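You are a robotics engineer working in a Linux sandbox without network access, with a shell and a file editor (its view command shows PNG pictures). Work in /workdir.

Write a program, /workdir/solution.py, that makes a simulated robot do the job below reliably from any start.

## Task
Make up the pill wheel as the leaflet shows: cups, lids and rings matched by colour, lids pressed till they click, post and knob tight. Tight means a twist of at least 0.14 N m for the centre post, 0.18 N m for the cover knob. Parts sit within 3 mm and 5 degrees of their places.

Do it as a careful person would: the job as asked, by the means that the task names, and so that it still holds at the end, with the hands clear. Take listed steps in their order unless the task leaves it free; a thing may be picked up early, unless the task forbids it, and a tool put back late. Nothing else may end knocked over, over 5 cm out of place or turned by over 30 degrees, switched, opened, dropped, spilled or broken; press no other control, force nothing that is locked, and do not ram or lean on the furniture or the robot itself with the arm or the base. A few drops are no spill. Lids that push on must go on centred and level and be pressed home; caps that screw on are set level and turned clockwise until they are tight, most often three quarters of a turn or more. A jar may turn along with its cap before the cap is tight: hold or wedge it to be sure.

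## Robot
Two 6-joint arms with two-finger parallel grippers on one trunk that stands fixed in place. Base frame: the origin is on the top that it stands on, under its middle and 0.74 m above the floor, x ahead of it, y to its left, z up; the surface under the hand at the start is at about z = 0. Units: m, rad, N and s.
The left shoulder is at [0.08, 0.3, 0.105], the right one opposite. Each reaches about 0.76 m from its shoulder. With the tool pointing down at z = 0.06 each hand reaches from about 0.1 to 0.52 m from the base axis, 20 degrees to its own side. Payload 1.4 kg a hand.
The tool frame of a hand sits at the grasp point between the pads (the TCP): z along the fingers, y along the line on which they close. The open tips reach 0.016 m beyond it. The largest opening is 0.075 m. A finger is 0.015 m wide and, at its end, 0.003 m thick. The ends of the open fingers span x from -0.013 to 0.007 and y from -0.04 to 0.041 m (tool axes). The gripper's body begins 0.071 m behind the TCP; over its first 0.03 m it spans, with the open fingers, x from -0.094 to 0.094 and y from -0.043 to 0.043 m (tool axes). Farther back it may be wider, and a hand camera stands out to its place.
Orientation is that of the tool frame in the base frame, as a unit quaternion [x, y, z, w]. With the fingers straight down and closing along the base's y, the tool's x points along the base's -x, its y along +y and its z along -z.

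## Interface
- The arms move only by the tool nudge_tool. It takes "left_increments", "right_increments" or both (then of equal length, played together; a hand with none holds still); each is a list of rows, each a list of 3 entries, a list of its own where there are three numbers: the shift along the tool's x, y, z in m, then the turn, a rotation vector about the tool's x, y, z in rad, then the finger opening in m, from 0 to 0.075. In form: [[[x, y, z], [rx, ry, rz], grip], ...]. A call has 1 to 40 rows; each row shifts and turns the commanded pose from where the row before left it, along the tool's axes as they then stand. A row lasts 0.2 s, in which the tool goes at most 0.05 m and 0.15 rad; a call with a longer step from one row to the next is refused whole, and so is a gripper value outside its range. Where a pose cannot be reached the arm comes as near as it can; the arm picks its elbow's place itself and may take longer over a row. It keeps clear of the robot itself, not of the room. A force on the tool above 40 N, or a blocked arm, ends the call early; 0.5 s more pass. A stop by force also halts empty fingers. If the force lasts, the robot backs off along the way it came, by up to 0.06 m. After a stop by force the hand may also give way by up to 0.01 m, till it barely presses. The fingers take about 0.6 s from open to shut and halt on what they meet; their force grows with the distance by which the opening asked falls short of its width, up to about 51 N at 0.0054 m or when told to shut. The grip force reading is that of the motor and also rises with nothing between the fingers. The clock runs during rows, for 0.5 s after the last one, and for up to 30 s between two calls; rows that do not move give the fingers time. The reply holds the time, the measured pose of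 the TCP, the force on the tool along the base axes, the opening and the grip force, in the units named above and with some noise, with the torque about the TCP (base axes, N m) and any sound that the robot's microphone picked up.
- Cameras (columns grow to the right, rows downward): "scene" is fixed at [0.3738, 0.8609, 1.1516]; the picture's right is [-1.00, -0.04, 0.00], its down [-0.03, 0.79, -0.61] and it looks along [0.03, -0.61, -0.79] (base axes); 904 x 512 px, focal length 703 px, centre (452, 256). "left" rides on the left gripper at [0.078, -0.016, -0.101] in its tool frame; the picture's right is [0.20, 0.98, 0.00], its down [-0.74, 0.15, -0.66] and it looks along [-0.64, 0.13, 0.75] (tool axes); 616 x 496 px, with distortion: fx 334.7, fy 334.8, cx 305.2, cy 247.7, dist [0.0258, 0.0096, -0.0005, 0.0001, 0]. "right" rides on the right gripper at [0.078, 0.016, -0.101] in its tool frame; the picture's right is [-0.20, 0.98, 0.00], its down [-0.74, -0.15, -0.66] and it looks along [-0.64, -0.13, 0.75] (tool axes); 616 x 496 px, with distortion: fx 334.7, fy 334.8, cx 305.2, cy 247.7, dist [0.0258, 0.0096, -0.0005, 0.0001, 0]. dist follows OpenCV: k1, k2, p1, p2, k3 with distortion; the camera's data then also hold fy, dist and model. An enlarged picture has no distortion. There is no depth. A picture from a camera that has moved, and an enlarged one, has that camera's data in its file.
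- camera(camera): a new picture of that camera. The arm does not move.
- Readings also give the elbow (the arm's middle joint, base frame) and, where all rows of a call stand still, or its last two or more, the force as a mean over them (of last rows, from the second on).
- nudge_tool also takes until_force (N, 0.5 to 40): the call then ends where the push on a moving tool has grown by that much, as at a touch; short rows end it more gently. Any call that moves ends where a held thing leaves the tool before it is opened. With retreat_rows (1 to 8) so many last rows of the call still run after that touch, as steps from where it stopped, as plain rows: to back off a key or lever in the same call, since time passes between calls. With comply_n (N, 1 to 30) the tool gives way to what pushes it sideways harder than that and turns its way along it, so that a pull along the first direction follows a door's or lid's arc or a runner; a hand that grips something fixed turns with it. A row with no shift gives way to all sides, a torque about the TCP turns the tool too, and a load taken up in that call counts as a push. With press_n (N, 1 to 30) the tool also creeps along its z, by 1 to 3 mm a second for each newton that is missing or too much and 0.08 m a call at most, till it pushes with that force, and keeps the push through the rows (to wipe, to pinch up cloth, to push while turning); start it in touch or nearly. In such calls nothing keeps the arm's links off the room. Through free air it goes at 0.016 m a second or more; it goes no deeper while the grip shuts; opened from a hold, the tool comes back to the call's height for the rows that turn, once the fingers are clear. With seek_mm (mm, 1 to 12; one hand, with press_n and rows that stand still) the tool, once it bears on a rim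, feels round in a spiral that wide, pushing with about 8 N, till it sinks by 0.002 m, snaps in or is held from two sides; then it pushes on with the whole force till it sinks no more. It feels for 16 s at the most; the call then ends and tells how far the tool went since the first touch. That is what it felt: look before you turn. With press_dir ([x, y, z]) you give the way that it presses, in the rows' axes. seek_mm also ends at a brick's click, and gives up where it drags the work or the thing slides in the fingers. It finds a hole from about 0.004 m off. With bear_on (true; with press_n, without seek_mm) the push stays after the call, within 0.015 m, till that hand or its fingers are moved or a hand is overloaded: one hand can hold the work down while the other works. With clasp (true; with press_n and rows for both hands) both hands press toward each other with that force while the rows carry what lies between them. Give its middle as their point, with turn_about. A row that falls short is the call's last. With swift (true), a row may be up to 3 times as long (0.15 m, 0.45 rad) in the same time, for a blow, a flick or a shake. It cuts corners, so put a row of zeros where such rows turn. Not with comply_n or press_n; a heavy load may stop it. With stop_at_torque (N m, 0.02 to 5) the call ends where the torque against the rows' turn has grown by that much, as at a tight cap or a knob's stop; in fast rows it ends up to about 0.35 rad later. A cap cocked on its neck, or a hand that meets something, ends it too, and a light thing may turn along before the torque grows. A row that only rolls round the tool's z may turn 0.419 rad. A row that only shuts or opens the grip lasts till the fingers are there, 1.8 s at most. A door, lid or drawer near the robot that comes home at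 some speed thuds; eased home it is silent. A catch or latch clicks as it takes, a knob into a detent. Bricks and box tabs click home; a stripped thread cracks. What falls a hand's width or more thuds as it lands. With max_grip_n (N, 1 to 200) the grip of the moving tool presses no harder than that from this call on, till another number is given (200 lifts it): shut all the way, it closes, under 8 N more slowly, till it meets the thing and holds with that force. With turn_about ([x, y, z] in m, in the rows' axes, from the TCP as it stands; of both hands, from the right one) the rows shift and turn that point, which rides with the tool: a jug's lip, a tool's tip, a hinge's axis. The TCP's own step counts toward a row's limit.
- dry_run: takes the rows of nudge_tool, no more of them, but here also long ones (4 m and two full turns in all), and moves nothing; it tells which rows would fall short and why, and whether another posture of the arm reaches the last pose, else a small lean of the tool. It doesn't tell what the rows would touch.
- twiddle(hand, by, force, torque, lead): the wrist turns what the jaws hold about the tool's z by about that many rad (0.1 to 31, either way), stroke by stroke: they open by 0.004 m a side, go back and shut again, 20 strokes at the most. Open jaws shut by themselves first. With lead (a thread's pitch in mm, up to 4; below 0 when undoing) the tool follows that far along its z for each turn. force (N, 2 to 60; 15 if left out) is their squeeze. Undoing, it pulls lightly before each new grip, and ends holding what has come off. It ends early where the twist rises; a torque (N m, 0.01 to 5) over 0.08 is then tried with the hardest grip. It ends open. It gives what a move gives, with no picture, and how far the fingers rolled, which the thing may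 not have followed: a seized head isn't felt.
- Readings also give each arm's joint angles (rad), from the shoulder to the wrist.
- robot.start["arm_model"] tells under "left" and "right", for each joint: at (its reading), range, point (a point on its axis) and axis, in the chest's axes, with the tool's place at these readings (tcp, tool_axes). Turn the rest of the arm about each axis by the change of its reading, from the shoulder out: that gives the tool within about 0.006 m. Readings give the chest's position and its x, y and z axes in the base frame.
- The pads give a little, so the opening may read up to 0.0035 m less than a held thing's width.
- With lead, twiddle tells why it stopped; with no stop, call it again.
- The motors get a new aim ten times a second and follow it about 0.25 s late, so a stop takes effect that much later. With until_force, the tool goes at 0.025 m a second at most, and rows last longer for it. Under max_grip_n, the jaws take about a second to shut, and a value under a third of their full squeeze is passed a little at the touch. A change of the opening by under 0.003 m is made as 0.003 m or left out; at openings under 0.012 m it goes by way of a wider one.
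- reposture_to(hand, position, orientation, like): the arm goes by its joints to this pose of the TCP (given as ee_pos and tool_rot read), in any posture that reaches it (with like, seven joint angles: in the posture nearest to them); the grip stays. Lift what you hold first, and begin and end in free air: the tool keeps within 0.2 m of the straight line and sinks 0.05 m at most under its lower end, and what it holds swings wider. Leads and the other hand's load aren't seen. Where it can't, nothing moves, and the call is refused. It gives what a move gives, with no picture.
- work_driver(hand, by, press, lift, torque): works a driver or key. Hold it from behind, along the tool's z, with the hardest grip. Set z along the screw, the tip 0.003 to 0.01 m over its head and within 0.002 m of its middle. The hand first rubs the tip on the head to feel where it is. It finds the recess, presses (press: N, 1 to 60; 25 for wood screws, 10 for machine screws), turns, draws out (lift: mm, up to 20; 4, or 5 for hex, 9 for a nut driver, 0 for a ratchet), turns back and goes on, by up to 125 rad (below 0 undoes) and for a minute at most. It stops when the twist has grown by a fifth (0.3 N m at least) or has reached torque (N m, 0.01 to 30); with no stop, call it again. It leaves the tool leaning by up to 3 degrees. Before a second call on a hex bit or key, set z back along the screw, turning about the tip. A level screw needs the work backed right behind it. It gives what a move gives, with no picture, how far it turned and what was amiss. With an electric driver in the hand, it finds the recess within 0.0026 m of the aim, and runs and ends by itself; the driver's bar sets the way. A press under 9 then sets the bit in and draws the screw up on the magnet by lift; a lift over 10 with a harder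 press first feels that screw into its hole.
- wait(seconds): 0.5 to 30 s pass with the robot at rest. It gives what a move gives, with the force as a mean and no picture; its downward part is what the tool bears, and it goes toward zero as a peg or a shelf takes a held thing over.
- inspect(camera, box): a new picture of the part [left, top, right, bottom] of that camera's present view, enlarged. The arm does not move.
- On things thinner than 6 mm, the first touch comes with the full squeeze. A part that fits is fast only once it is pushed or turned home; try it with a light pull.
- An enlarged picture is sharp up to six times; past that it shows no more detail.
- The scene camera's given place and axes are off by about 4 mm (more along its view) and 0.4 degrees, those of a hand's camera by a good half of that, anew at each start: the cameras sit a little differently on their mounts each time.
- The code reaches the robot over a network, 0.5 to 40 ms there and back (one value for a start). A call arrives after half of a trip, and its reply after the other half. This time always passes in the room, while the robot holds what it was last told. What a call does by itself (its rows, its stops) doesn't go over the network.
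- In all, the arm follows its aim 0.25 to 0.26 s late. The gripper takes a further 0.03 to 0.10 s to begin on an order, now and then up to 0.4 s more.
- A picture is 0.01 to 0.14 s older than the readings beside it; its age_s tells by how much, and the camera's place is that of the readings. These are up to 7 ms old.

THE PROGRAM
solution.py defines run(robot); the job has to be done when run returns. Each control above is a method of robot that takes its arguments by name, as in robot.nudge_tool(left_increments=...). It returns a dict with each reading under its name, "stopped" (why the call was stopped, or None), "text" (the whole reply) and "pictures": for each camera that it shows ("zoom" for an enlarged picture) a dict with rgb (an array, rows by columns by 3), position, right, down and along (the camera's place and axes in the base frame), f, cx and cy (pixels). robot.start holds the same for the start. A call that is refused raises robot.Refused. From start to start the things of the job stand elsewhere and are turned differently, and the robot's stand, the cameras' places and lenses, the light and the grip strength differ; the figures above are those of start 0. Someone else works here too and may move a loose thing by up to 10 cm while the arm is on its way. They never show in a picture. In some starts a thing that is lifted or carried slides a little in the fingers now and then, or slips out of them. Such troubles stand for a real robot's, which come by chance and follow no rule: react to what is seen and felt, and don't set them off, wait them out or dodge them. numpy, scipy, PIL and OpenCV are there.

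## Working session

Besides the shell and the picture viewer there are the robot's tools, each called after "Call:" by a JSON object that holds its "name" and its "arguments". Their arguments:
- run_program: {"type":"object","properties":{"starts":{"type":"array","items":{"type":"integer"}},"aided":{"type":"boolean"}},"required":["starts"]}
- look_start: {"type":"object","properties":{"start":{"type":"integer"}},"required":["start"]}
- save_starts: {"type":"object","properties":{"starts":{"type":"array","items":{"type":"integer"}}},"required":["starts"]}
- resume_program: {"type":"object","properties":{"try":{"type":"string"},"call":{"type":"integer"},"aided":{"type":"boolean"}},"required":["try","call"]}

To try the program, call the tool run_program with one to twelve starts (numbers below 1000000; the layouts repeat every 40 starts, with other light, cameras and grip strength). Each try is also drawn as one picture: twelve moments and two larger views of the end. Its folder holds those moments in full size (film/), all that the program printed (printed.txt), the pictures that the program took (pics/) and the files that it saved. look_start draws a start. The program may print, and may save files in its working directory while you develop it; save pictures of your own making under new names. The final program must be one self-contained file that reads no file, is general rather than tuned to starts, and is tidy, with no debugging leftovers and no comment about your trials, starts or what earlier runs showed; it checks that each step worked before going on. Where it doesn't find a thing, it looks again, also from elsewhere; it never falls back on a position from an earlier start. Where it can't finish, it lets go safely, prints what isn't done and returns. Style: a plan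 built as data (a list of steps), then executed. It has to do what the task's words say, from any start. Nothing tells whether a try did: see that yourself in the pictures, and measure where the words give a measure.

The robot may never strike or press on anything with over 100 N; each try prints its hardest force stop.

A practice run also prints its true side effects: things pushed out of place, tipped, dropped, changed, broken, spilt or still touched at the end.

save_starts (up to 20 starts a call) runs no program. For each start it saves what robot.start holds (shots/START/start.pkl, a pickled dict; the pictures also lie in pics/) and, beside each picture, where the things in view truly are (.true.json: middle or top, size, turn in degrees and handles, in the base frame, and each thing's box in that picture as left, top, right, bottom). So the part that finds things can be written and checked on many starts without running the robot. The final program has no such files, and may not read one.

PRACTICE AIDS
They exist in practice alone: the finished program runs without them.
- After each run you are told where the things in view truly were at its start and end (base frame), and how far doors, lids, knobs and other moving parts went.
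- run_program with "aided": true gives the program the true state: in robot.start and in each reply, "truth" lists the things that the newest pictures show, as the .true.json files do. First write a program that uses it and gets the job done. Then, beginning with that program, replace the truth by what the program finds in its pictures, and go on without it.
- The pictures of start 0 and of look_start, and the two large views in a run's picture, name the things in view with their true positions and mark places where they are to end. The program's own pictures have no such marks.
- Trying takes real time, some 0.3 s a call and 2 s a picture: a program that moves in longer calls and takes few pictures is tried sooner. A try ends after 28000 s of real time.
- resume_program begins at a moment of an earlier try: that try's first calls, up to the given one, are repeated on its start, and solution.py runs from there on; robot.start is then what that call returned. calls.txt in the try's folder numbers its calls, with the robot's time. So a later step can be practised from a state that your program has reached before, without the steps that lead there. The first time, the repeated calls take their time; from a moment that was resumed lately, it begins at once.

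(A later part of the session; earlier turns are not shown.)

Call:
{"name": "run_program", "arguments": {"starts": [3124,3125,3135,3144,3145,3151,3159,3123,3156,3152,3147,3127], "aided": true}}

```text
start 3124: the program ran to its end; ended at 1155 s after 1002 calls; force stops 0; side effects: none; picture: runs/047_start3124/film.png
truly, at the start (base frame, m): pill wheel base middle [0.377, 0.1, 0.013], turned -132.0 degrees; red pill cup middle [0.513, 0.178, 0.014], turned 15.0 degrees; orange pill cup middle [0.551, 0.295, 0.014], turned -42.0 degrees; yellow pill cup middle [0.593, 0.354, 0.014], turned -65.0 degrees; blue pill cup middle [0.443, 0.279, 0.014], turned 54.0 degrees; purple pill cup middle [0.635, 0.211, 0.014], turned 103.0 degrees; pink pill cup middle [0.514, 0.418, 0.014], turned 55.0 degrees; clear cover middle [0.754, 0.102, 0.029], turned -133.0 degrees; red cup lid middle [0.236, -0.061, 0.006], turned -114.0 degrees; orange cup lid middle [0.263, -0.166, 0.006], turned -94.0 degrees; yellow cup lid middle [0.269, -0.002, 0.006], turned -130.0 degrees; green cup lid middle [0.191, -0.14, 0.006], turned 158.0 degrees; blue cup lid middle [0.107, 0.024, 0.006], turned -5.0 degrees; purple cup lid middle [0.186, 0.153, 0.006], turned -28.0 degrees; pink cup lid middle [0.328, -0.049, 0.006], turned 140.0 degrees; centre post middle [0.44, -0.065, 0.013], turned 172.0 degrees
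truly, at the end (base frame, m): pill wheel base middle [0.377, 0.098, 0.013], turned -141.0 degrees; red pill cup middle [0.341, 0.143, 0.028], turned 95.0 degrees; orange pill cup middle [0.39, 0.154, 0.028], turned -63.0 degrees; yellow pill cup middle [0.429, 0.123, 0.028], turned -109.0 degrees; green pill cup middle [0.43, 0.072, 0.028], turned 168.0 degrees; blue pill cup middle [0.39, 0.041, 0.028], turned -26.0 degrees; purple pill cup middle [0.341, 0.052, 0.028], turned 92.0 degrees; pink pill cup middle [0.319, 0.098, 0.028], turned 75.0 degrees; clear cover middle [0.771, 0.094, 0.029], turned -133.0 degrees; red cup lid middle [0.341, 0.143, 0.042], turned -94.0 degrees; orange cup lid middle [0.39, 0.154, 0.042], turned -34.0 degrees; yellow cup lid middle [0.429, 0.123, 0.042], turned -20.0 degrees; green cup lid middle [0.43, 0.072, 0.042], turned -141.0 degrees; blue cup lid middle [0.39, 0.041, 0.042], turned -45.0 degrees; purple cup lid middle [0.341, 0.052, 0.042], turned -59.0 degrees; pink cup lid middle [0.319, 0.098, 0.042], turned 159.0 degrees
[ 164  202.2s]    MOVED purple cup lid [0.186, 0.153, 0.006] [0.236, 0.187, 0.006] -28.0 -38.0 0
put the cover on: the fingers missed the cover
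put the cover on: no hand can take the cover
put the cover on: no hand can take the cover
put the cover on: no hand can take the cover
put the cover on: no hand can take the cover
put the cover on: no hand can take the cover
Not done: put the cover on, set the knob on, screw the knob tight
cpu 151 calls 1002 time 1155.3

start 3125: the program ran to its end; ended at 1807 s after 1301 calls; force stops 0; side effects: none; picture: runs/047_start3125/film.png
truly, at the start (base frame, m): pill wheel base middle [0.398, 0.157, 0.013], turned -129.0 degrees; red pill cup middle [0.568, 0.22, 0.014], turned 27.0 degrees; orange pill cup middle [0.551, 0.323, 0.014], turned 124.0 degrees; yellow pill cup middle [0.738, 0.309, 0.014], turned 126.0 degrees; green pill cup middle [0.695, 0.433, 0.014], turned 67.0 degrees; blue pill cup middle [0.329, 0.309, 0.014], turned -168.0 degrees; purple pill cup middle [0.642, 0.313, 0.014], turned 37.0 degrees; pink pill cup middle [0.455, 0.417, 0.014], turned -166.0 degrees; clear cover middle [0.777, 0.13, 0.029], turned 10.0 degrees; red cup lid middle [0.239, -0.095, 0.006], turned -5.0 degrees; orange cup lid middle [0.326, -0.103, 0.006], turned -126.0 degrees; green cup lid middle [0.127, -0.179, 0.006], turned 7.0 degrees; blue cup lid middle [0.102, -0.02, 0.006], turned -154.0 degrees; pink cup lid middle [0.297, -0.03, 0.006], turned -39.0 degrees; centre post middle [0.414, -0.062, 0.034], turned -55.0 degrees; cover knob middle [0.329, -0.197, 0.009], turned 172.0 degrees
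truly, at the end (base frame, m): pill wheel base middle [0.405, 0.158, 0.013], turned -144.0 degrees; red pill cup middle [0.371, 0.204, 0.028], turned 79.0 degrees; orange pill cup middle [0.421, 0.213, 0.028], turned 3.0 degrees; yellow pill cup middle [0.459, 0.18, 0.028], turned 101.0 degrees; green pill cup middle [0.456, 0.13, 0.028], turned 18.0 degrees; blue pill cup middle [0.416, 0.1, 0.028], turned 154.0 degrees; purple pill cup middle [0.367, 0.114, 0.028], turned -3.0 degrees; pink pill cup middle [0.348, 0.16, 0.028], turned 166.0 degrees; clear cover middle [0.405, 0.158, 0.045], turned -79.0 degrees; red cup lid middle [0.371, 0.204, 0.042], turned 77.0 degrees; orange cup lid middle [0.421, 0.213, 0.042], turned -175.0 degrees; yellow cup lid middle [0.459, 0.18, 0.042], turned -160.0 degrees; green cup lid middle [0.456, 0.13, 0.042], turned -89.0 degrees; blue cup lid middle [0.416, 0.1, 0.042], turned 148.0 degrees; purple cup lid middle [0.367, 0.114, 0.042], turned 119.0 degrees; pink cup lid middle [0.348, 0.16, 0.042], turned -57.0 degrees
The pill wheel is made up.
cpu 415 calls 1301 time 1807.0

start 3135: the program ran to its end; ended at 1657 s after 1276 calls; force stops 0; side effects: none; picture: runs/047_start3135/film.png
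truly, at the start (base frame, m): pill wheel base middle [0.438, 0.114, 0.013], turned -134.0 degrees; red pill cup middle [0.567, 0.234, 0.014], turned 163.0 degrees; orange pill cup middle [0.61, 0.343, 0.014], turned -35.0 degrees; yellow pill cup middle [0.707, 0.373, 0.014], turned -60.0 degrees; green pill cup middle [0.49, 0.486, 0.014], turned 99.0 degrees; blue pill cup middle [0.367, 0.316, 0.014], turned 127.0 degrees; purple pill cup middle [0.642, 0.279, 0.014], turned 7.0 degrees; pink pill cup middle [0.491, 0.313, 0.014], turned -100.0 degrees; clear cover middle [0.784, 0.178, 0.029], turned -1.0 degrees; red cup lid middle [0.133, 0.001, 0.006], turned -124.0 degrees; orange cup lid middle [0.239, -0.141, 0.006], turned -82.0 degrees; yellow cup lid middle [0.287, 0.008, 0.006], turned -138.0 degrees; green cup lid middle [0.177, -0.055, 0.006], turned 134.0 degrees; blue cup lid middle [0.126, -0.172, 0.006], turned 80.0 degrees; purple cup lid middle [0.144, 0.132, 0.006], turned 65.0 degrees; pink cup lid middle [0.339, -0.02, 0.006], turned -138.0 degrees
truly, at the end (base frame, m): pill wheel base middle [0.407, 0.094, 0.013], turned -150.0 degrees; red pill cup middle [0.378, 0.144, 0.028], turned -166.0 degrees; orange pill cup middle [0.428, 0.148, 0.028], turned -33.0 degrees; yellow pill cup middle [0.463, 0.111, 0.028], turned -7.0 degrees; green pill cup middle [0.455, 0.062, 0.028], turned -158.0 degrees; blue pill cup middle [0.412, 0.036, 0.028], turned 0.0 degrees; purple pill cup middle [0.365, 0.055, 0.028], turned -20.0 degrees; pink pill cup middle [0.35, 0.103, 0.028], turned -154.0 degrees; clear cover middle [0.408, 0.093, 0.045], turned 19.0 degrees; red cup lid middle [0.378, 0.144, 0.042], turned -44.0 degrees; orange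 cup lid middle [0.428, 0.148, 0.042], turned 68.0 degrees; yellow cup lid middle [0.463, 0.111, 0.042], turned 7.0 degrees; green cup lid middle [0.455, 0.062, 0.042], turned 67.0 degrees; blue cup lid middle [0.412, 0.036, 0.042], turned -55.0 degrees; purple cup lid middle [0.365, 0.055, 0.042], turned 76.0 degrees; pink cup lid middle [0.35, 0.103, 0.042], turned -174.0 degrees
[ 164  197.8s]    MOVED orange cup lid [0.239, -0.141, 0.006] [0.188, -0.2, 0.006] -82.0 -83.0 0
set the orange lid on: the orange lid is not where it was
[1254 1628.5s]    MOVED pill wheel base [0.429, 0.097, 0.013] [0.408, 0.095, 0.013]
[1254 1628.5s]    MOVED red pill cup [0.405, 0.15, 0.028] [0.38, 0.146, 0.028] -171.0 -166.0 0
[1254 1628.5s]    MOVED orange pill cup [0.455, 0.149, 0.028] [0.429, 0.149, 0.028] -38.0 -33.0 0
[1254 1628.5s]    MOVED yellow pill cup [0.486, 0.109, 0.028] [0.464, 0.112, 0.028] -12.0 -7.0 0
[1254 1628.5s]    MOVED pink pill cup [0.373, 0.111, 0.028] [0.351, 0.104, 0.028] -159.0 -154.0 0
screw the knob tight: the wheel is not where it was
screw the knob tight: the wheel is not where it was
screw the knob tight: the wheel is not where it was
screw the knob tight: the wheel is not where it was
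screw the knob tight: the wheel is not where it was
screw the knob tight: the wheel is not where it was
Not done: screw the knob tight
cpu 202 calls 1276 time 1656.9

start 3144: the program ran to its end; ended at 1556 s after 1258 calls; force stops 0; side effects: none; picture: runs/047_start3144/film.png
truly, at the start (base frame, m): pill wheel base middle [0.303, 0.151, 0.013], turned -72.0 degrees; red pill cup middle [0.533, 0.024, 0.014], turned -32.0 degrees; orange pill cup middle [0.506, 0.261, 0.014], turned 16.0 degrees; yellow pill cup middle [0.679, 0.238, 0.014], turned -68.0 degrees; green pill cup middle [0.568, 0.423, 0.014], turned -68.0 degrees; blue pill cup middle [0.418, 0.303, 0.014], turned 145.0 degrees; purple pill cup middle [0.571, 0.089, 0.014], turned 120.0 degrees; pink pill cup middle [0.554, 0.335, 0.014], turned -47.0 degrees; clear cover middle [0.749, 0.048, 0.029], turned -70.0 degrees; red cup lid middle [0.196, -0.235, 0.006], turned -147.0 degrees; orange cup lid middle [0.136, -0.113, 0.006], turned -112.0 degrees; yellow cup lid middle [0.166, 0.012, 0.006], turned 27.0 degrees; green cup lid middle [0.24, -0.29, 0.006], turned -2.0 degrees; blue cup lid middle [-0.022, -0.148, 0.006], turned 25.0 degrees; purple cup lid middle [0.21, -0.032, 0.006], turned -25.0 degrees; pink cup lid middle [0.261, -0.076, 0.006], turned -108.0 degrees
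truly, at the end (base frame, m): pill wheel base middle [0.303, 0.152, 0.013], turned -74.0 degrees; red pill cup middle [0.247, 0.136, 0.028], turned -57.0 degrees; orange pill cup middle [0.256, 0.185, 0.028], turned -34.0 degrees; yellow pill cup middle [0.299, 0.21, 0.028], turned -78.0 degrees; green pill cup middle [0.346, 0.191, 0.028], turned -116.0 degrees; blue pill cup middle [0.36, 0.142, 0.028], turned 115.0 degrees; purple pill cup middle [0.331, 0.102, 0.028], turned 97.0 degrees; clear cover middle [0.302, 0.152, 0.045], turned -73.0 degrees; red cup lid middle [0.247, 0.136, 0.042], turned -67.0 degrees; orange cup lid middle [0.256, 0.185, 0.042], turned -83.0 degrees; yellow cup lid middle [0.299, 0.21, 0.042], turned 87.0 degrees; green cup lid middle [0.346, 0.191, 0.042], turned 158.0 degrees; blue cup lid middle [0.36, 0.142, 0.042], turned 15.0 degrees; purple cup lid middle [0.331, 0.102, 0.042], turned 34.0 degrees; pink cup lid middle [0.281, 0.098, 0.042], turned -77.0 degrees; centre post middle [0.303, 0.152, 0.048], turned 63.0 degrees
The pill wheel is made up.
cpu 195 calls 1258 time 1556.3

start 3145: the program ran to its end; ended at 725 s after 531 calls; force stops 0; side effects: none; picture: runs/047_start3145/film.png
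truly, at the start (base frame, m): pill wheel base middle [0.418, 0.124, 0.013], turned -138.0 degrees; red pill cup middle [0.599, 0.182, 0.014], turned -160.0 degrees; orange pill cup middle [0.454, 0.402, 0.014], turned 137.0 degrees; yellow pill cup middle [0.769, 0.323, 0.014], turned 30.0 degrees; green pill cup middle [0.762, 0.445, 0.014], turned -127.0 degrees; blue pill cup middle [0.524, 0.272, 0.014], turned -55.0 degrees; purple pill cup middle [0.65, 0.297, 0.014], turned -71.0 degrees; pink pill cup middle [0.52, 0.471, 0.014], turned -135.0 degrees; clear cover middle [0.75, 0.02, 0.029], turned -40.0 degrees; red cup lid middle [0.213, 0.15, 0.006], turned -152.0 degrees; orange cup lid middle [0.153, -0.034, 0.006], turned -40.0 degrees; yellow cup lid middle [0.281, -0.042, 0.006], turned 152.0 degrees; green cup lid middle [0.192, -0.115, 0.006], turned 135.0 degrees; purple cup lid middle [0.254, 0.047, 0.006], turned 121.0 degrees; pink cup lid middle [0.316, 0.028, 0.006], turned -144.0 degrees; centre post middle [0.371, -0.058, 0.013], turned -67.0 degrees
truly, at the end (base frame, m): pill wheel base middle [0.425, 0.133, 0.013], turned -144.0 degrees; red pill cup middle [0.392, 0.18, 0.028], turned -118.0 degrees; orange pill cup middle [0.441, 0.189, 0.028], turned 108.0 degrees; yellow pill cup middle [0.788, 0.324, 0.014], turned 32.0 degrees; green pill cup middle [0.762, 0.445, 0.014], turned -127.0 degrees; blue pill cup middle [0.435, 0.075, 0.028], turned -35.0 degrees; purple pill cup middle [0.387, 0.089, 0.028], turned -103.0 degrees; pink pill cup middle [0.367, 0.135, 0.028], turned 105.0 degrees; clear cover middle [0.75, 0.02, 0.029], turned -40.0 degrees; red cup lid middle [0.213, 0.15, 0.006], turned -152.0 degrees; orange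 cup lid middle [0.153, -0.034, 0.006], turned -40.0 degrees; yellow cup lid middle [0.281, -0.042, 0.006], turned 152.0 degrees; green cup lid middle [0.192, -0.115, 0.006], turned 135.0 degrees; blue cup lid middle [0.102, -0.143, 0.006], turned 130.0 degrees; purple cup lid middle [0.254, 0.047, 0.006], turned 121.0 degrees; pink cup lid middle [0.316, 0.028, 0.006], turned -144.0 degrees
put the yellow cup in its ring: the fingers missed the yellow cup
put the yellow cup in its ring: the yellow cup has to be taken another way
put the yellow cup in its ring: no hand can take the yellow cup
put the yellow cup in its ring: no hand can take the yellow cup
put the yellow cup in its ring: no hand can take the yellow cup
put the yellow cup in its ring: no hand can take the yellow cup
Not done: put the yellow cup in its ring, put the green cup in its ring, set the red lid on, press the red lid home, set the purple lid on, press the purple lid home, set the orange lid on, press the orange lid home, set the pink lid on, press the pink lid home, set the yellow lid on, press the yellow lid home, set the green lid on, press the green lid home, set the blue lid on, press the blue lid home, put the cover on, set the knob on, screw the knob tight
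cpu 136 calls 531 time 725.3

start 3151: the program ran to its end; ended at 1642 s after 1307 calls; force stops 0; side effects: none; picture: runs/047_start3151/film.png
truly, at the start (base frame, m): pill wheel base middle [0.43, 0.146, 0.013], turned -141.0 degrees; red pill cup middle [0.603, 0.189, 0.014], turned 111.0 degrees; orange pill cup middle [0.354, 0.306, 0.014], turned 128.0 degrees; yellow pill cup middle [0.674, 0.366, 0.014], turned -71.0 degrees; green pill cup middle [0.488, 0.464, 0.014], turned 114.0 degrees; blue pill cup middle [0.474, 0.324, 0.014], turned -142.0 degrees; purple pill cup middle [0.573, 0.247, 0.014], turned 29.0 degrees; pink pill cup middle [0.564, 0.347, 0.014], turned 90.0 degrees; clear cover middle [0.786, 0.137, 0.029], turned -47.0 degrees; red cup lid middle [0.098, 0.05, 0.006], turned 128.0 degrees; orange cup lid middle [0.274, -0.099, 0.006], turned 54.0 degrees; yellow cup lid middle [0.258, 0.193, 0.006], turned 148.0 degrees; green cup lid middle [0.218, -0.171, 0.006], turned -156.0 degrees; blue cup lid middle [0.157, -0.2, 0.006], turned 79.0 degrees; purple cup lid middle [0.214, 0.078, 0.006], turned -78.0 degrees; pink cup lid middle [0.371, -0.121, 0.006], turned 153.0 degrees
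truly, at the end (base frame, m): pill wheel base middle [0.436, 0.153, 0.013], turned -155.0 degrees; red pill cup middle [0.411, 0.205, 0.028], turned 143.0 degrees; orange pill cup middle [0.461, 0.205, 0.028], turned 109.0 degrees; yellow pill cup middle [0.492, 0.165, 0.028], turned -60.0 degrees; green pill cup middle [0.481, 0.116, 0.028], turned 95.0 degrees; blue pill cup middle [0.436, 0.095, 0.028], turned 179.0 degrees; purple pill cup middle [0.391, 0.117, 0.028], turned -22.0 degrees; pink pill cup middle [0.38, 0.165, 0.028], turned -39.0 degrees; clear cover middle [0.437, 0.153, 0.045], turned -117.0 degrees; red cup lid middle [0.411, 0.205, 0.042], turned 170.0 degrees; orange cup lid middle [0.461, 0.205, 0.042], turned 55.0 degrees; yellow cup lid middle [0.492, 0.165, 0.042], turned 89.0 degrees; green cup lid middle [0.481, 0.116, 0.042], turned 54.0 degrees; blue cup lid middle [0.436, 0.095, 0.042], turned -131.0 degrees; purple cup lid middle [0.391, 0.117, 0.042], turned -58.0 degrees; pink cup lid middle [0.38, 0.165, 0.042], turned 143.0 degrees
[ 501  609.1s]    MOVED purple pill cup [0.573, 0.247, 0.014] [0.607, 0.316, 0.014] 29.0 28.0 0
put the purple cup in its ring: the purple cup is not where it was
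The pill wheel is made up.
cpu 229 calls 1307 time 1641.5

start 3159: the program ran to its end; ended at 1605 s after 1176 calls; force stops 0; side effects: none; picture: runs/047_start3159/film.png
truly, at the start (base frame, m): pill wheel base middle [0.336, 0.09, 0.013], turned -135.0 degrees; red pill cup middle [0.531, 0.057, 0.014], turned -46.0 degrees; orange pill cup middle [0.489, 0.178, 0.014], turned -32.0 degrees; yellow pill cup middle [0.692, 0.209, 0.014], turned 25.0 degrees; green pill cup middle [0.587, 0.344, 0.014], turned -35.0 degrees; blue pill cup middle [0.282, 0.247, 0.014], turned 103.0 degrees; purple pill cup middle [0.465, 0.247, 0.014], turned 169.0 degrees; pink pill cup middle [0.411, 0.369, 0.014], turned -86.0 degrees; clear cover middle [0.751, 0.045, 0.029], turned -43.0 degrees; red cup lid middle [0.072, -0.099, 0.006], turned 124.0 degrees; orange cup lid middle [0.218, -0.197, 0.006], turned -73.0 degrees; yellow cup lid middle [0.216, -0.011, 0.006], turned -12.0 degrees; green cup lid middle [0.147, -0.238, 0.006], turned -91.0 degrees; blue cup lid middle [0.016, -0.152, 0.006], turned 151.0 degrees; purple cup lid middle [0.161, 0.043, 0.006], turned 156.0 degrees; pink cup lid middle [0.258, -0.09, 0.006], turned 111.0 degrees
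truly, at the end (base frame, m): pill wheel base middle [0.344, 0.09, 0.013], turned -146.0 degrees; red pill cup middle [0.312, 0.138, 0.028], turned 3.0 degrees; orange pill cup middle [0.361, 0.145, 0.028], turned -95.0 degrees; yellow pill cup middle [0.398, 0.11, 0.028], turned 14.0 degrees; green pill cup middle [0.394, 0.06, 0.028], turned -68.0 degrees; blue pill cup middle [0.352, 0.032, 0.028], turned 81.0 degrees; purple pill cup middle [0.305, 0.047, 0.028], turned 137.0 degrees; pink pill cup middle [0.287, 0.094, 0.028], turned -107.0 degrees; clear cover middle [0.343, 0.09, 0.045], turned -90.0 degrees; red cup lid middle [0.312, 0.138, 0.042], turned 170.0 degrees; orange cup lid middle [0.361, 0.145, 0.042], turned 15.0 degrees; yellow cup lid middle [0.398, 0.11, 0.042], turned 26.0 degrees; green cup lid middle [0.394, 0.06, 0.042], turned -4.0 degrees; blue cup lid middle [0.352, 0.032, 0.042], turned 99.0 degrees; purple cup lid middle [0.305, 0.047, 0.042], turned -177.0 degrees; pink cup lid middle [0.287, 0.094, 0.042], turned 98.0 degrees
The pill wheel is made up.
cpu 176 calls 1176 time 1604.8

start 3123: the program ran to its end; ended at 1253 s after 955 calls; force stops 0; side effects: none; picture: runs/047_start3123/film.png
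truly, at the start (base frame, m): pill wheel base middle [0.292, 0.056, 0.013], turned -139.0 degrees; red pill cup middle [0.436, 0.129, 0.014], turned -83.0 degrees; orange pill cup middle [0.308, 0.28, 0.014], turned 64.0 degrees; yellow pill cup middle [0.57, 0.329, 0.014], turned -124.0 degrees; green pill cup middle [0.408, 0.303, 0.014], turned 63.0 degrees; blue pill cup middle [0.367, 0.2, 0.014], turned -16.0 degrees; purple pill cup middle [0.491, 0.232, 0.014], turned -29.0 degrees; pink pill cup middle [0.499, 0.305, 0.014], turned 51.0 degrees; clear cover middle [0.64, 0.148, 0.029], turned -161.0 degrees; red cup lid middle [-0.042, -0.098, 0.006], turned 83.0 degrees; orange cup lid middle [0.192, -0.171, 0.006], turned -180.0 degrees; yellow cup lid middle [0.064, -0.086, 0.006], turned 157.0 degrees; green cup lid middle [0.0, -0.178, 0.006], turned -153.0 degrees; blue cup lid middle [-0.036, -0.266, 0.006], turned 112.0 degrees; purple cup lid middle [0.139, -0.202, 0.006], turned 136.0 degrees; pink cup lid middle [0.119, -0.034, 0.006], turned 143.0 degrees
truly, at the end (base frame, m): pill wheel base middle [0.294, 0.057, 0.013], turned -144.0 degrees; red pill cup middle [0.26, 0.103, 0.028], turned -112.0 degrees; orange pill cup middle [0.31, 0.112, 0.028], turned 44.0 degrees; yellow pill cup middle [0.348, 0.079, 0.028], turned 56.0 degrees; green pill cup middle [0.346, 0.029, 0.028], turned 24.0 degrees; blue pill cup middle [0.304, 0.0, 0.028], turned -46.0 degrees; purple pill cup middle [0.256, 0.012, 0.028], turned -58.0 degrees; pink pill cup middle [0.236, 0.059, 0.028], turned -49.0 degrees; clear cover middle [0.64, 0.148, 0.029], turned -161.0 degrees; red cup lid middle [0.26, 0.103, 0.042], turned 44.0 degrees; orange cup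 lid middle [0.31, 0.112, 0.042], turned -40.0 degrees; yellow cup lid middle [0.348, 0.079, 0.042], turned -133.0 degrees; green cup lid middle [0.346, 0.029, 0.042], turned 148.0 degrees; blue cup lid middle [-0.036, -0.266, 0.006], turned 112.0 degrees; purple cup lid middle [0.256, 0.012, 0.042], turned -164.0 degrees; pink cup lid middle [0.236, 0.059, 0.042], turned 153.0 degrees
set the blue lid on: no hand can take the blue lid
set the blue lid on: no hand can take the blue lid
set the blue lid on: no hand can take the blue lid
set the blue lid on: no hand can take the blue lid
set the blue lid on: no hand can take the blue lid
set the blue lid on: no hand can take the blue lid
Not done: set the blue lid on, press the blue lid home, put the cover on, set the knob on, screw the knob tight
cpu 220 calls 955 time 1214.2

start 3156: the program ran to its end; ended at 1473 s after 1193 calls; force stops 0; side effects: none; picture: runs/047_start3156/film.png
truly, at the start (base frame, m): pill wheel base middle [0.376, 0.212, 0.013], turned -130.0 degrees; red pill cup middle [0.52, 0.319, 0.014], turned 165.0 degrees; orange pill cup middle [0.452, 0.469, 0.014], turned -71.0 degrees; yellow pill cup middle [0.675, 0.456, 0.014], turned 110.0 degrees; green pill cup middle [0.646, 0.532, 0.014], turned -22.0 degrees; blue pill cup middle [0.261, 0.409, 0.014], turned 81.0 degrees; purple pill cup middle [0.622, 0.346, 0.014], turned -73.0 degrees; pink pill cup middle [0.435, 0.393, 0.014], turned 44.0 degrees; clear cover middle [0.703, 0.214, 0.029], turned -25.0 degrees; red cup lid middle [0.123, 0.04, 0.006], turned 45.0 degrees; orange cup lid middle [0.199, 0.01, 0.006], turned 101.0 degrees; yellow cup lid middle [0.151, 0.212, 0.006], turned 173.0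 degrees; green cup lid middle [0.248, -0.086, 0.006], turned 79.0 degrees; blue cup lid middle [0.117, -0.11, 0.006], turned 177.0 degrees; purple cup lid middle [0.214, 0.102, 0.006], turned -166.0 degrees; pink cup lid middle [0.292, 0.061, 0.006], turned -138.0 degrees
truly, at the end (base frame, m): pill wheel base middle [0.387, 0.215, 0.013], turned -142.0 degrees; red pill cup middle [0.352, 0.26, 0.028], turned -131.0 degrees; orange pill cup middle [0.401, 0.271, 0.028], turned -111.0 degrees; yellow pill cup middle [0.44, 0.239, 0.028], turned 83.0 degrees; green pill cup middle [0.439, 0.189, 0.028], turned -69.0 degrees; blue pill cup middle [0.4, 0.158, 0.028], turned 23.0 degrees; purple pill cup middle [0.351, 0.17, 0.028], turned -109.0 degrees; pink pill cup middle [0.33, 0.215, 0.028], turned 32.0 degrees; clear cover middle [0.388, 0.214, 0.045], turned 16.0 degrees; red cup lid middle [0.352, 0.26, 0.042], turned 79.0 degrees; orange cup lid middle [0.401, 0.271, 0.042], turned 154.0 degrees; yellow cup lid middle [0.44, 0.239, 0.042], turned 156.0 degrees; green cup lid middle [0.439, 0.189, 0.042], turned 121.0 degrees; blue cup lid middle [0.4, 0.158, 0.042], turned -132.0 degrees; purple cup lid middle [0.351, 0.17, 0.042], turned -143.0 degrees; pink cup lid middle [0.33, 0.215, 0.042], turned -165.0 degrees
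[ 569  702.3s]    MOVED green pill cup [0.646, 0.532, 0.014] [0.561, 0.565, 0.014] -22.0 -24.0 0
put the green cup in its ring: the green cup is not where it was
The pill wheel is made up.
cpu 180 calls 1193 time 1472.6

start 3152: the program ran to its end; ended at 1452 s after 1097 calls; force stops 0; side effects: none; picture: runs/047_start3152/film.png
truly, at the start (base frame, m): pill wheel base middle [0.26, 0.35, 0.013], turned -90.0 degrees; red pill cup middle [0.246, 0.5, 0.014], turned 39.0 degrees; orange pill cup middle [0.319, 0.514, 0.014], turned 59.0 degrees; yellow pill cup middle [0.222, 0.675, 0.014], turned -28.0 degrees; green pill cup middle [0.061, 0.639, 0.014], turned -118.0 degrees; blue pill cup middle [0.105, 0.433, 0.014], turned 131.0 degrees; purple pill cup middle [0.338, 0.621, 0.014], turned -25.0 degrees; pink pill cup middle [0.246, 0.577, 0.014], turned -84.0 degrees; clear cover middle [0.506, 0.646, 0.029], turned -61.0 degrees; orange cup lid middle [0.301, 0.088, 0.006], turned 154.0 degrees; yellow cup lid middle [0.236, 0.199, 0.006], turned 141.0 degrees; green cup lid middle [0.35, -0.116, 0.006], turned -24.0 degrees; blue cup lid middle [0.263, -0.012, 0.006], turned 97.0 degrees; pink cup lid middle [0.219, 0.127, 0.006], turned -86.0 degrees; centre post middle [0.403, 0.292, 0.034], turned -2.0 degrees; cover knob middle [0.4, 0.149, 0.009], turned -142.0 degrees
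truly, at the end (base frame, m): pill wheel base middle [0.26, 0.352, 0.013], turned -89.0 degrees; red pill cup middle [0.203, 0.35, 0.028], turned 61.0 degrees; orange pill cup middle [0.224, 0.396, 0.028], turned 61.0 degrees; yellow pill cup middle [0.272, 0.409, 0.028], turned -56.0 degrees; green pill cup middle [0.312, 0.378, 0.028], turned 174.0 degrees; blue pill cup middle [0.314, 0.328, 0.028], turned 32.0 degrees; purple pill cup middle [0.275, 0.296, 0.028], turned -64.0 degrees; pink pill cup middle [0.226, 0.305, 0.028], turned 178.0 degrees; clear cover middle [0.261, 0.351, 0.045], turned -58.0 degrees; red cup lid middle [0.203, 0.35, 0.042], turned -178.0 degrees; orange cup lid middle [0.224, 0.396, 0.042], turned -135.0 degrees; yellow cup lid middle [0.272, 0.409, 0.042], turned -96.0 degrees; green cup lid middle [0.312, 0.378, 0.042], turned -42.0 degrees; blue cup lid middle [0.314, 0.328, 0.042], turned 149.0 degrees; purple cup lid middle [0.275, 0.296, 0.042], turned -34.0 degrees; pink cup lid middle [0.226, 0.305, 0.042], turned -74.0 degrees
y peg [0.124, -0.941, 0.008] [0.124, -0.881, 0.008] -89.0 -94.0 90
[  24   21.1s]    MOVED dolly peg [0.124, -0.941, 0.008] [0.124, -0.881, 0.008] -89.0 -94.0 90
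[  25   21.1s]    MOVED dolly peg [0.124, -0.941, 0.008] [0.124, -0.881, 0.008] -89.0 -94.0 90
[  26   21.1s]    MOVED dolly peg [0.124, -0.941, 0.008] [0.124, -0.881, 0.008] -89.0 -94.0 90
[  27   21.1s]    MOVED dolly peg [0.124, -0.941, 0.008] [0.124, -0.881, 0.008] -89.0 -94.0 90
[  28   21.1s]    MOVED dolly peg [0.124, -0.881, 0.008] [0.124, -0.941, 0.008] -94.0 -89.0 90
[  29   21.1s]    MOVED dolly peg [0.124, -0.941, 0.008] [0.124, -0.881, 0.008] -89.0 -94.0 90
[  30   21.1s]    MOVED dolly peg [0.124, -0.941, 0.008] [0.124, -0.881, 0.008] -89.0 -94.0 90
[  31   21.1s]    MOVED dolly peg [0.124, -0.941, 0.008] [0.124, -0.881, 0.008] -89.0 -94.0 90
[  32   21.1s]    MOVED dolly peg [0.124, -0.941, 0.008] [0.124, -0.881, 0.008] -89.0 -94.0 90
[  33   21.1s]    MOVED dolly peg [0.124, -0.941, 0.008] [0.124, -0.881, 0.008] -89.0 -94.0 90
[  35   21.1s]    MOVED dolly peg [0.124, -0.881, 0.008] [0.124, -0.941, 0.008] -94.0 -89.0 90
[  36   21.1s]    MOVED dolly peg [0.124, -0.941, 0.008] [0.124, -0.881, 0.008] -89.0 -94.0 90
[  37   21.1s]    MOVED dolly peg [0.124, -0.941, 0.008] [0.124, -0.881, 0.008] -89.0 -94.0 90
[  38   21.1s]    MOVED dolly peg [0.124, -0.941, 0.008] [0.124, -0.881, 0.008] -89.0 -94.0 90
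[  39   21.1s]    MOVED dolly peg [0.124, -0.941, 0.008] [0.124, -0.881, 0.008] -89.0 -94.0 90
[  40   21.1s]    MOVED dolly peg [0.124, -0.941, 0.008] [0.124, -0.881, 0.008] -89.0 -94.0 90
[  41   21.1s]    MOVED dolly peg [0.124, -0.941, 0.008] [0.124, -0.881, 0.008] -89.0 -94.0 90
[  42   21.1s]    MOVED dolly peg [0.124, -0.881, 0.008] [0.124, -0.941, 0.008] -94.0 -89.0 90
[  43   21.1s]    MOVED dolly peg [0.124, -0.941, 0.008] [0.124, -0.881, 0.008] -89.0 -94.0 90
[  44   21.1s]    MOVED dolly peg [0.124, -0.941, 0.008] [0.124, -0.881, 0.008] -89.0 -94.0 90
[  45   21.1s]    MOVED dolly peg [0.124, -0.941, 0.008] [0.124, -0.881, 0.008] -89.0 -94.0 90
[  46   21.1s]    MOVED dolly peg [0.124, -0.941, 0.008] [0.124, -0.881, 0.008] -89.0 -94.0 90
[  47   97.1s]    MOVED dolly peg [0.124, -0.941, 0.008] [0.124, -0.881, 0.008] -89.0 -94.0 90
[  48   97.1s]    MOVED dolly peg [0.124, -0.941, 0.008] [0.124, -0.881, 0.008] -89.0 -94.0 90
[  49   97.1s]    MOVED dolly peg [0.124, -0.941, 0.008] [0.124, -0.881, 0.008] -89.0 -94.0 90
The pill wheel is made up.
cpu 309 calls 1097 time 1452.4

start 3147: the program ran to its end; ended at 1493 s after 1109 calls; force stops 0; side effects: none; picture: runs/047_start3147/film.png
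truly, at the start (base frame, m): pill wheel base middle [0.333, 0.143, 0.013], turned -91.0 degrees; red pill cup middle [0.387, 0.321, 0.014], turned -77.0 degrees; orange pill cup middle [0.319, 0.4, 0.014], turned -24.0 degrees; yellow pill cup middle [0.396, 0.498, 0.014], turned 142.0 degrees; green pill cup middle [0.337, 0.57, 0.014], turned -164.0 degrees; blue pill cup middle [0.321, 0.309, 0.014], turned 111.0 degrees; purple pill cup middle [0.429, 0.399, 0.014], turned -13.0 degrees; pink pill cup middle [0.204, 0.429, 0.014], turned 64.0 degrees; clear cover middle [0.568, 0.464, 0.029], turned -79.0 degrees; red cup lid middle [0.343, -0.188, 0.006], turned 57.0 degrees; orange cup lid middle [0.387, -0.087, 0.006], turned -159.0 degrees; yellow cup lid middle [0.188, 0.053, 0.006], turned -78.0 degrees; green cup lid middle [0.439, -0.258, 0.006], turned -81.0 degrees; blue cup lid middle [0.233, -0.202, 0.006], turned 6.0 degrees; purple cup lid middle [0.324, -0.095, 0.006], turned -69.0 degrees; pink cup lid middle [0.262, -0.018, 0.006], turned 42.0 degrees
truly, at the end (base frame, m): pill wheel base middle [0.336, 0.142, 0.013], turned -95.0 degrees; red pill cup middle [0.278, 0.148, 0.028], turned -156.0 degrees; orange pill cup middle [0.304, 0.191, 0.028], turned -94.0 degrees; yellow pill cup middle [0.354, 0.197, 0.028], turned 91.0 degrees; green pill cup middle [0.39, 0.163, 0.028], turned 136.0 degrees; blue pill cup middle [0.385, 0.113, 0.028], turned 81.0 degrees; pink pill cup middle [0.295, 0.1, 0.028], turned -16.0 degrees; clear cover middle [0.336, 0.142, 0.045], turned 163.0 degrees; red cup lid middle [0.278, 0.148, 0.042], turned 115.0 degrees; orange cup lid middle [0.304, 0.191, 0.042], turned -110.0 degrees; yellow cup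 lid middle [0.354, 0.197, 0.042], turned -27.0 degrees; green cup lid middle [0.39, 0.163, 0.042], turned -2.0 degrees; blue cup lid middle [0.385, 0.113, 0.042], turned 76.0 degrees; purple cup lid middle [0.343, 0.085, 0.042], turned -149.0 degrees; pink cup lid middle [0.295, 0.1, 0.042], turned 62.0 degrees; centre post middle [0.336, 0.142, 0.048], turned -121.0 degrees
The pill wheel is made up.
cpu 149 calls 1109 time 1493.3

start 3127: the program ran to its end; ended at 1602 s after 1231 calls; force stops 0; side effects: none; picture: runs/047_start3127/film.png
truly, at the start (base frame, m): pill wheel base middle [0.41, 0.154, 0.013], turned -140.0 degrees; red pill cup middle [0.621, 0.115, 0.014], turned -140.0 degrees; orange pill cup middle [0.59, 0.211, 0.014], turned -31.0 degrees; yellow pill cup middle [0.699, 0.331, 0.014], turned 1.0 degrees; green pill cup middle [0.648, 0.371, 0.014], turned -101.0 degrees; blue pill cup middle [0.348, 0.39, 0.014], turned 97.0 degrees; purple pill cup middle [0.499, 0.282, 0.014], turned -74.0 degrees; pink pill cup middle [0.572, 0.405, 0.014], turned 101.0 degrees; clear cover middle [0.759, 0.179, 0.029], turned 31.0 degrees; orange cup lid middle [0.261, -0.079, 0.006], turned -105.0 degrees; green cup lid middle [0.27, -0.17, 0.006], turned -162.0 degrees; blue cup lid middle [0.162, -0.152, 0.006], turned 12.0 degrees; purple cup lid middle [0.243, 0.06, 0.006], turned -127.0 degrees; pink cup lid middle [0.348, -0.104, 0.006], turned 99.0 degrees; centre post middle [0.462, -0.037, 0.013], turned 109.0 degrees; cover knob middle [0.409, -0.132, 0.009], turned 173.0 degrees
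truly, at the end (base frame, m): pill wheel base middle [0.42, 0.158, 0.013], turned -151.0 degrees; red pill cup middle [0.392, 0.208, 0.028], turned -107.0 degrees; orange pill cup middle [0.442, 0.212, 0.028], turned -28.0 degrees; yellow pill cup middle [0.476, 0.174, 0.028], turned -14.0 degrees; green pill cup middle [0.468, 0.125, 0.028], turned -127.0 degrees; purple pill cup middle [0.377, 0.119, 0.028], turned -111.0 degrees; pink pill cup middle [0.363, 0.167, 0.028], turned 95.0 degrees; clear cover middle [0.42, 0.158, 0.045], turned -25.0 degrees; red cup lid middle [0.392, 0.208, 0.042], turned -143.0 degrees; orange cup lid middle [0.442, 0.212, 0.042], turned -63.0 degrees; yellow cup lid middle [0.476, 0.174, 0.042], turned -140.0 degrees; green cup lid middle [0.468, 0.125, 0.042], turned 170.0 degrees; blue cup lid middle [0.424, 0.1, 0.042], turned -54.0 degrees; purple cup lid middle [0.377, 0.119, 0.042], turned -114.0 degrees; pink cup lid middle [0.363, 0.167, 0.042], turned 33.0 degrees; centre post middle [0.42, 0.158, 0.048], turned -139.0 degrees
The pill wheel is made up.
cpu 175 calls 1231 time 1602.2
```

```bash
cd /workdir && ls && ls runs 2>/dev/null | tail -30; wc -l src/*.py; cp -r src old/src_047
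```

```text
__pycache__
dev
old
pics
runs
shots
solution.py
src
start0
view
040_start3030
040_start3033
040_start3034
040_start3035
040_start3036
040_start3037
040_start3038
040_start3039
041_start3003
041_start3007
041_start3030
041_start3036
041_start3039
042_start3039
043_start3039
044_start3007
045_start3007
046_start3007
047_start3123
047_start3124
047_start3125
047_start3127
047_start3135
047_start3144
047_start3145
047_start3147
047_start3151
047_start3152
047_start3156
047_start3159
  112 src/a_head.py
  290 src/b_view.py
  213 src/c_arm.py
  277 src/d_table.py
  184 src/e_survey.py
  186 src/f_sight.py
  224 src/g_hands.py
  187 src/h_fit.py
  103 src/i_plan.py
 1776 total
```

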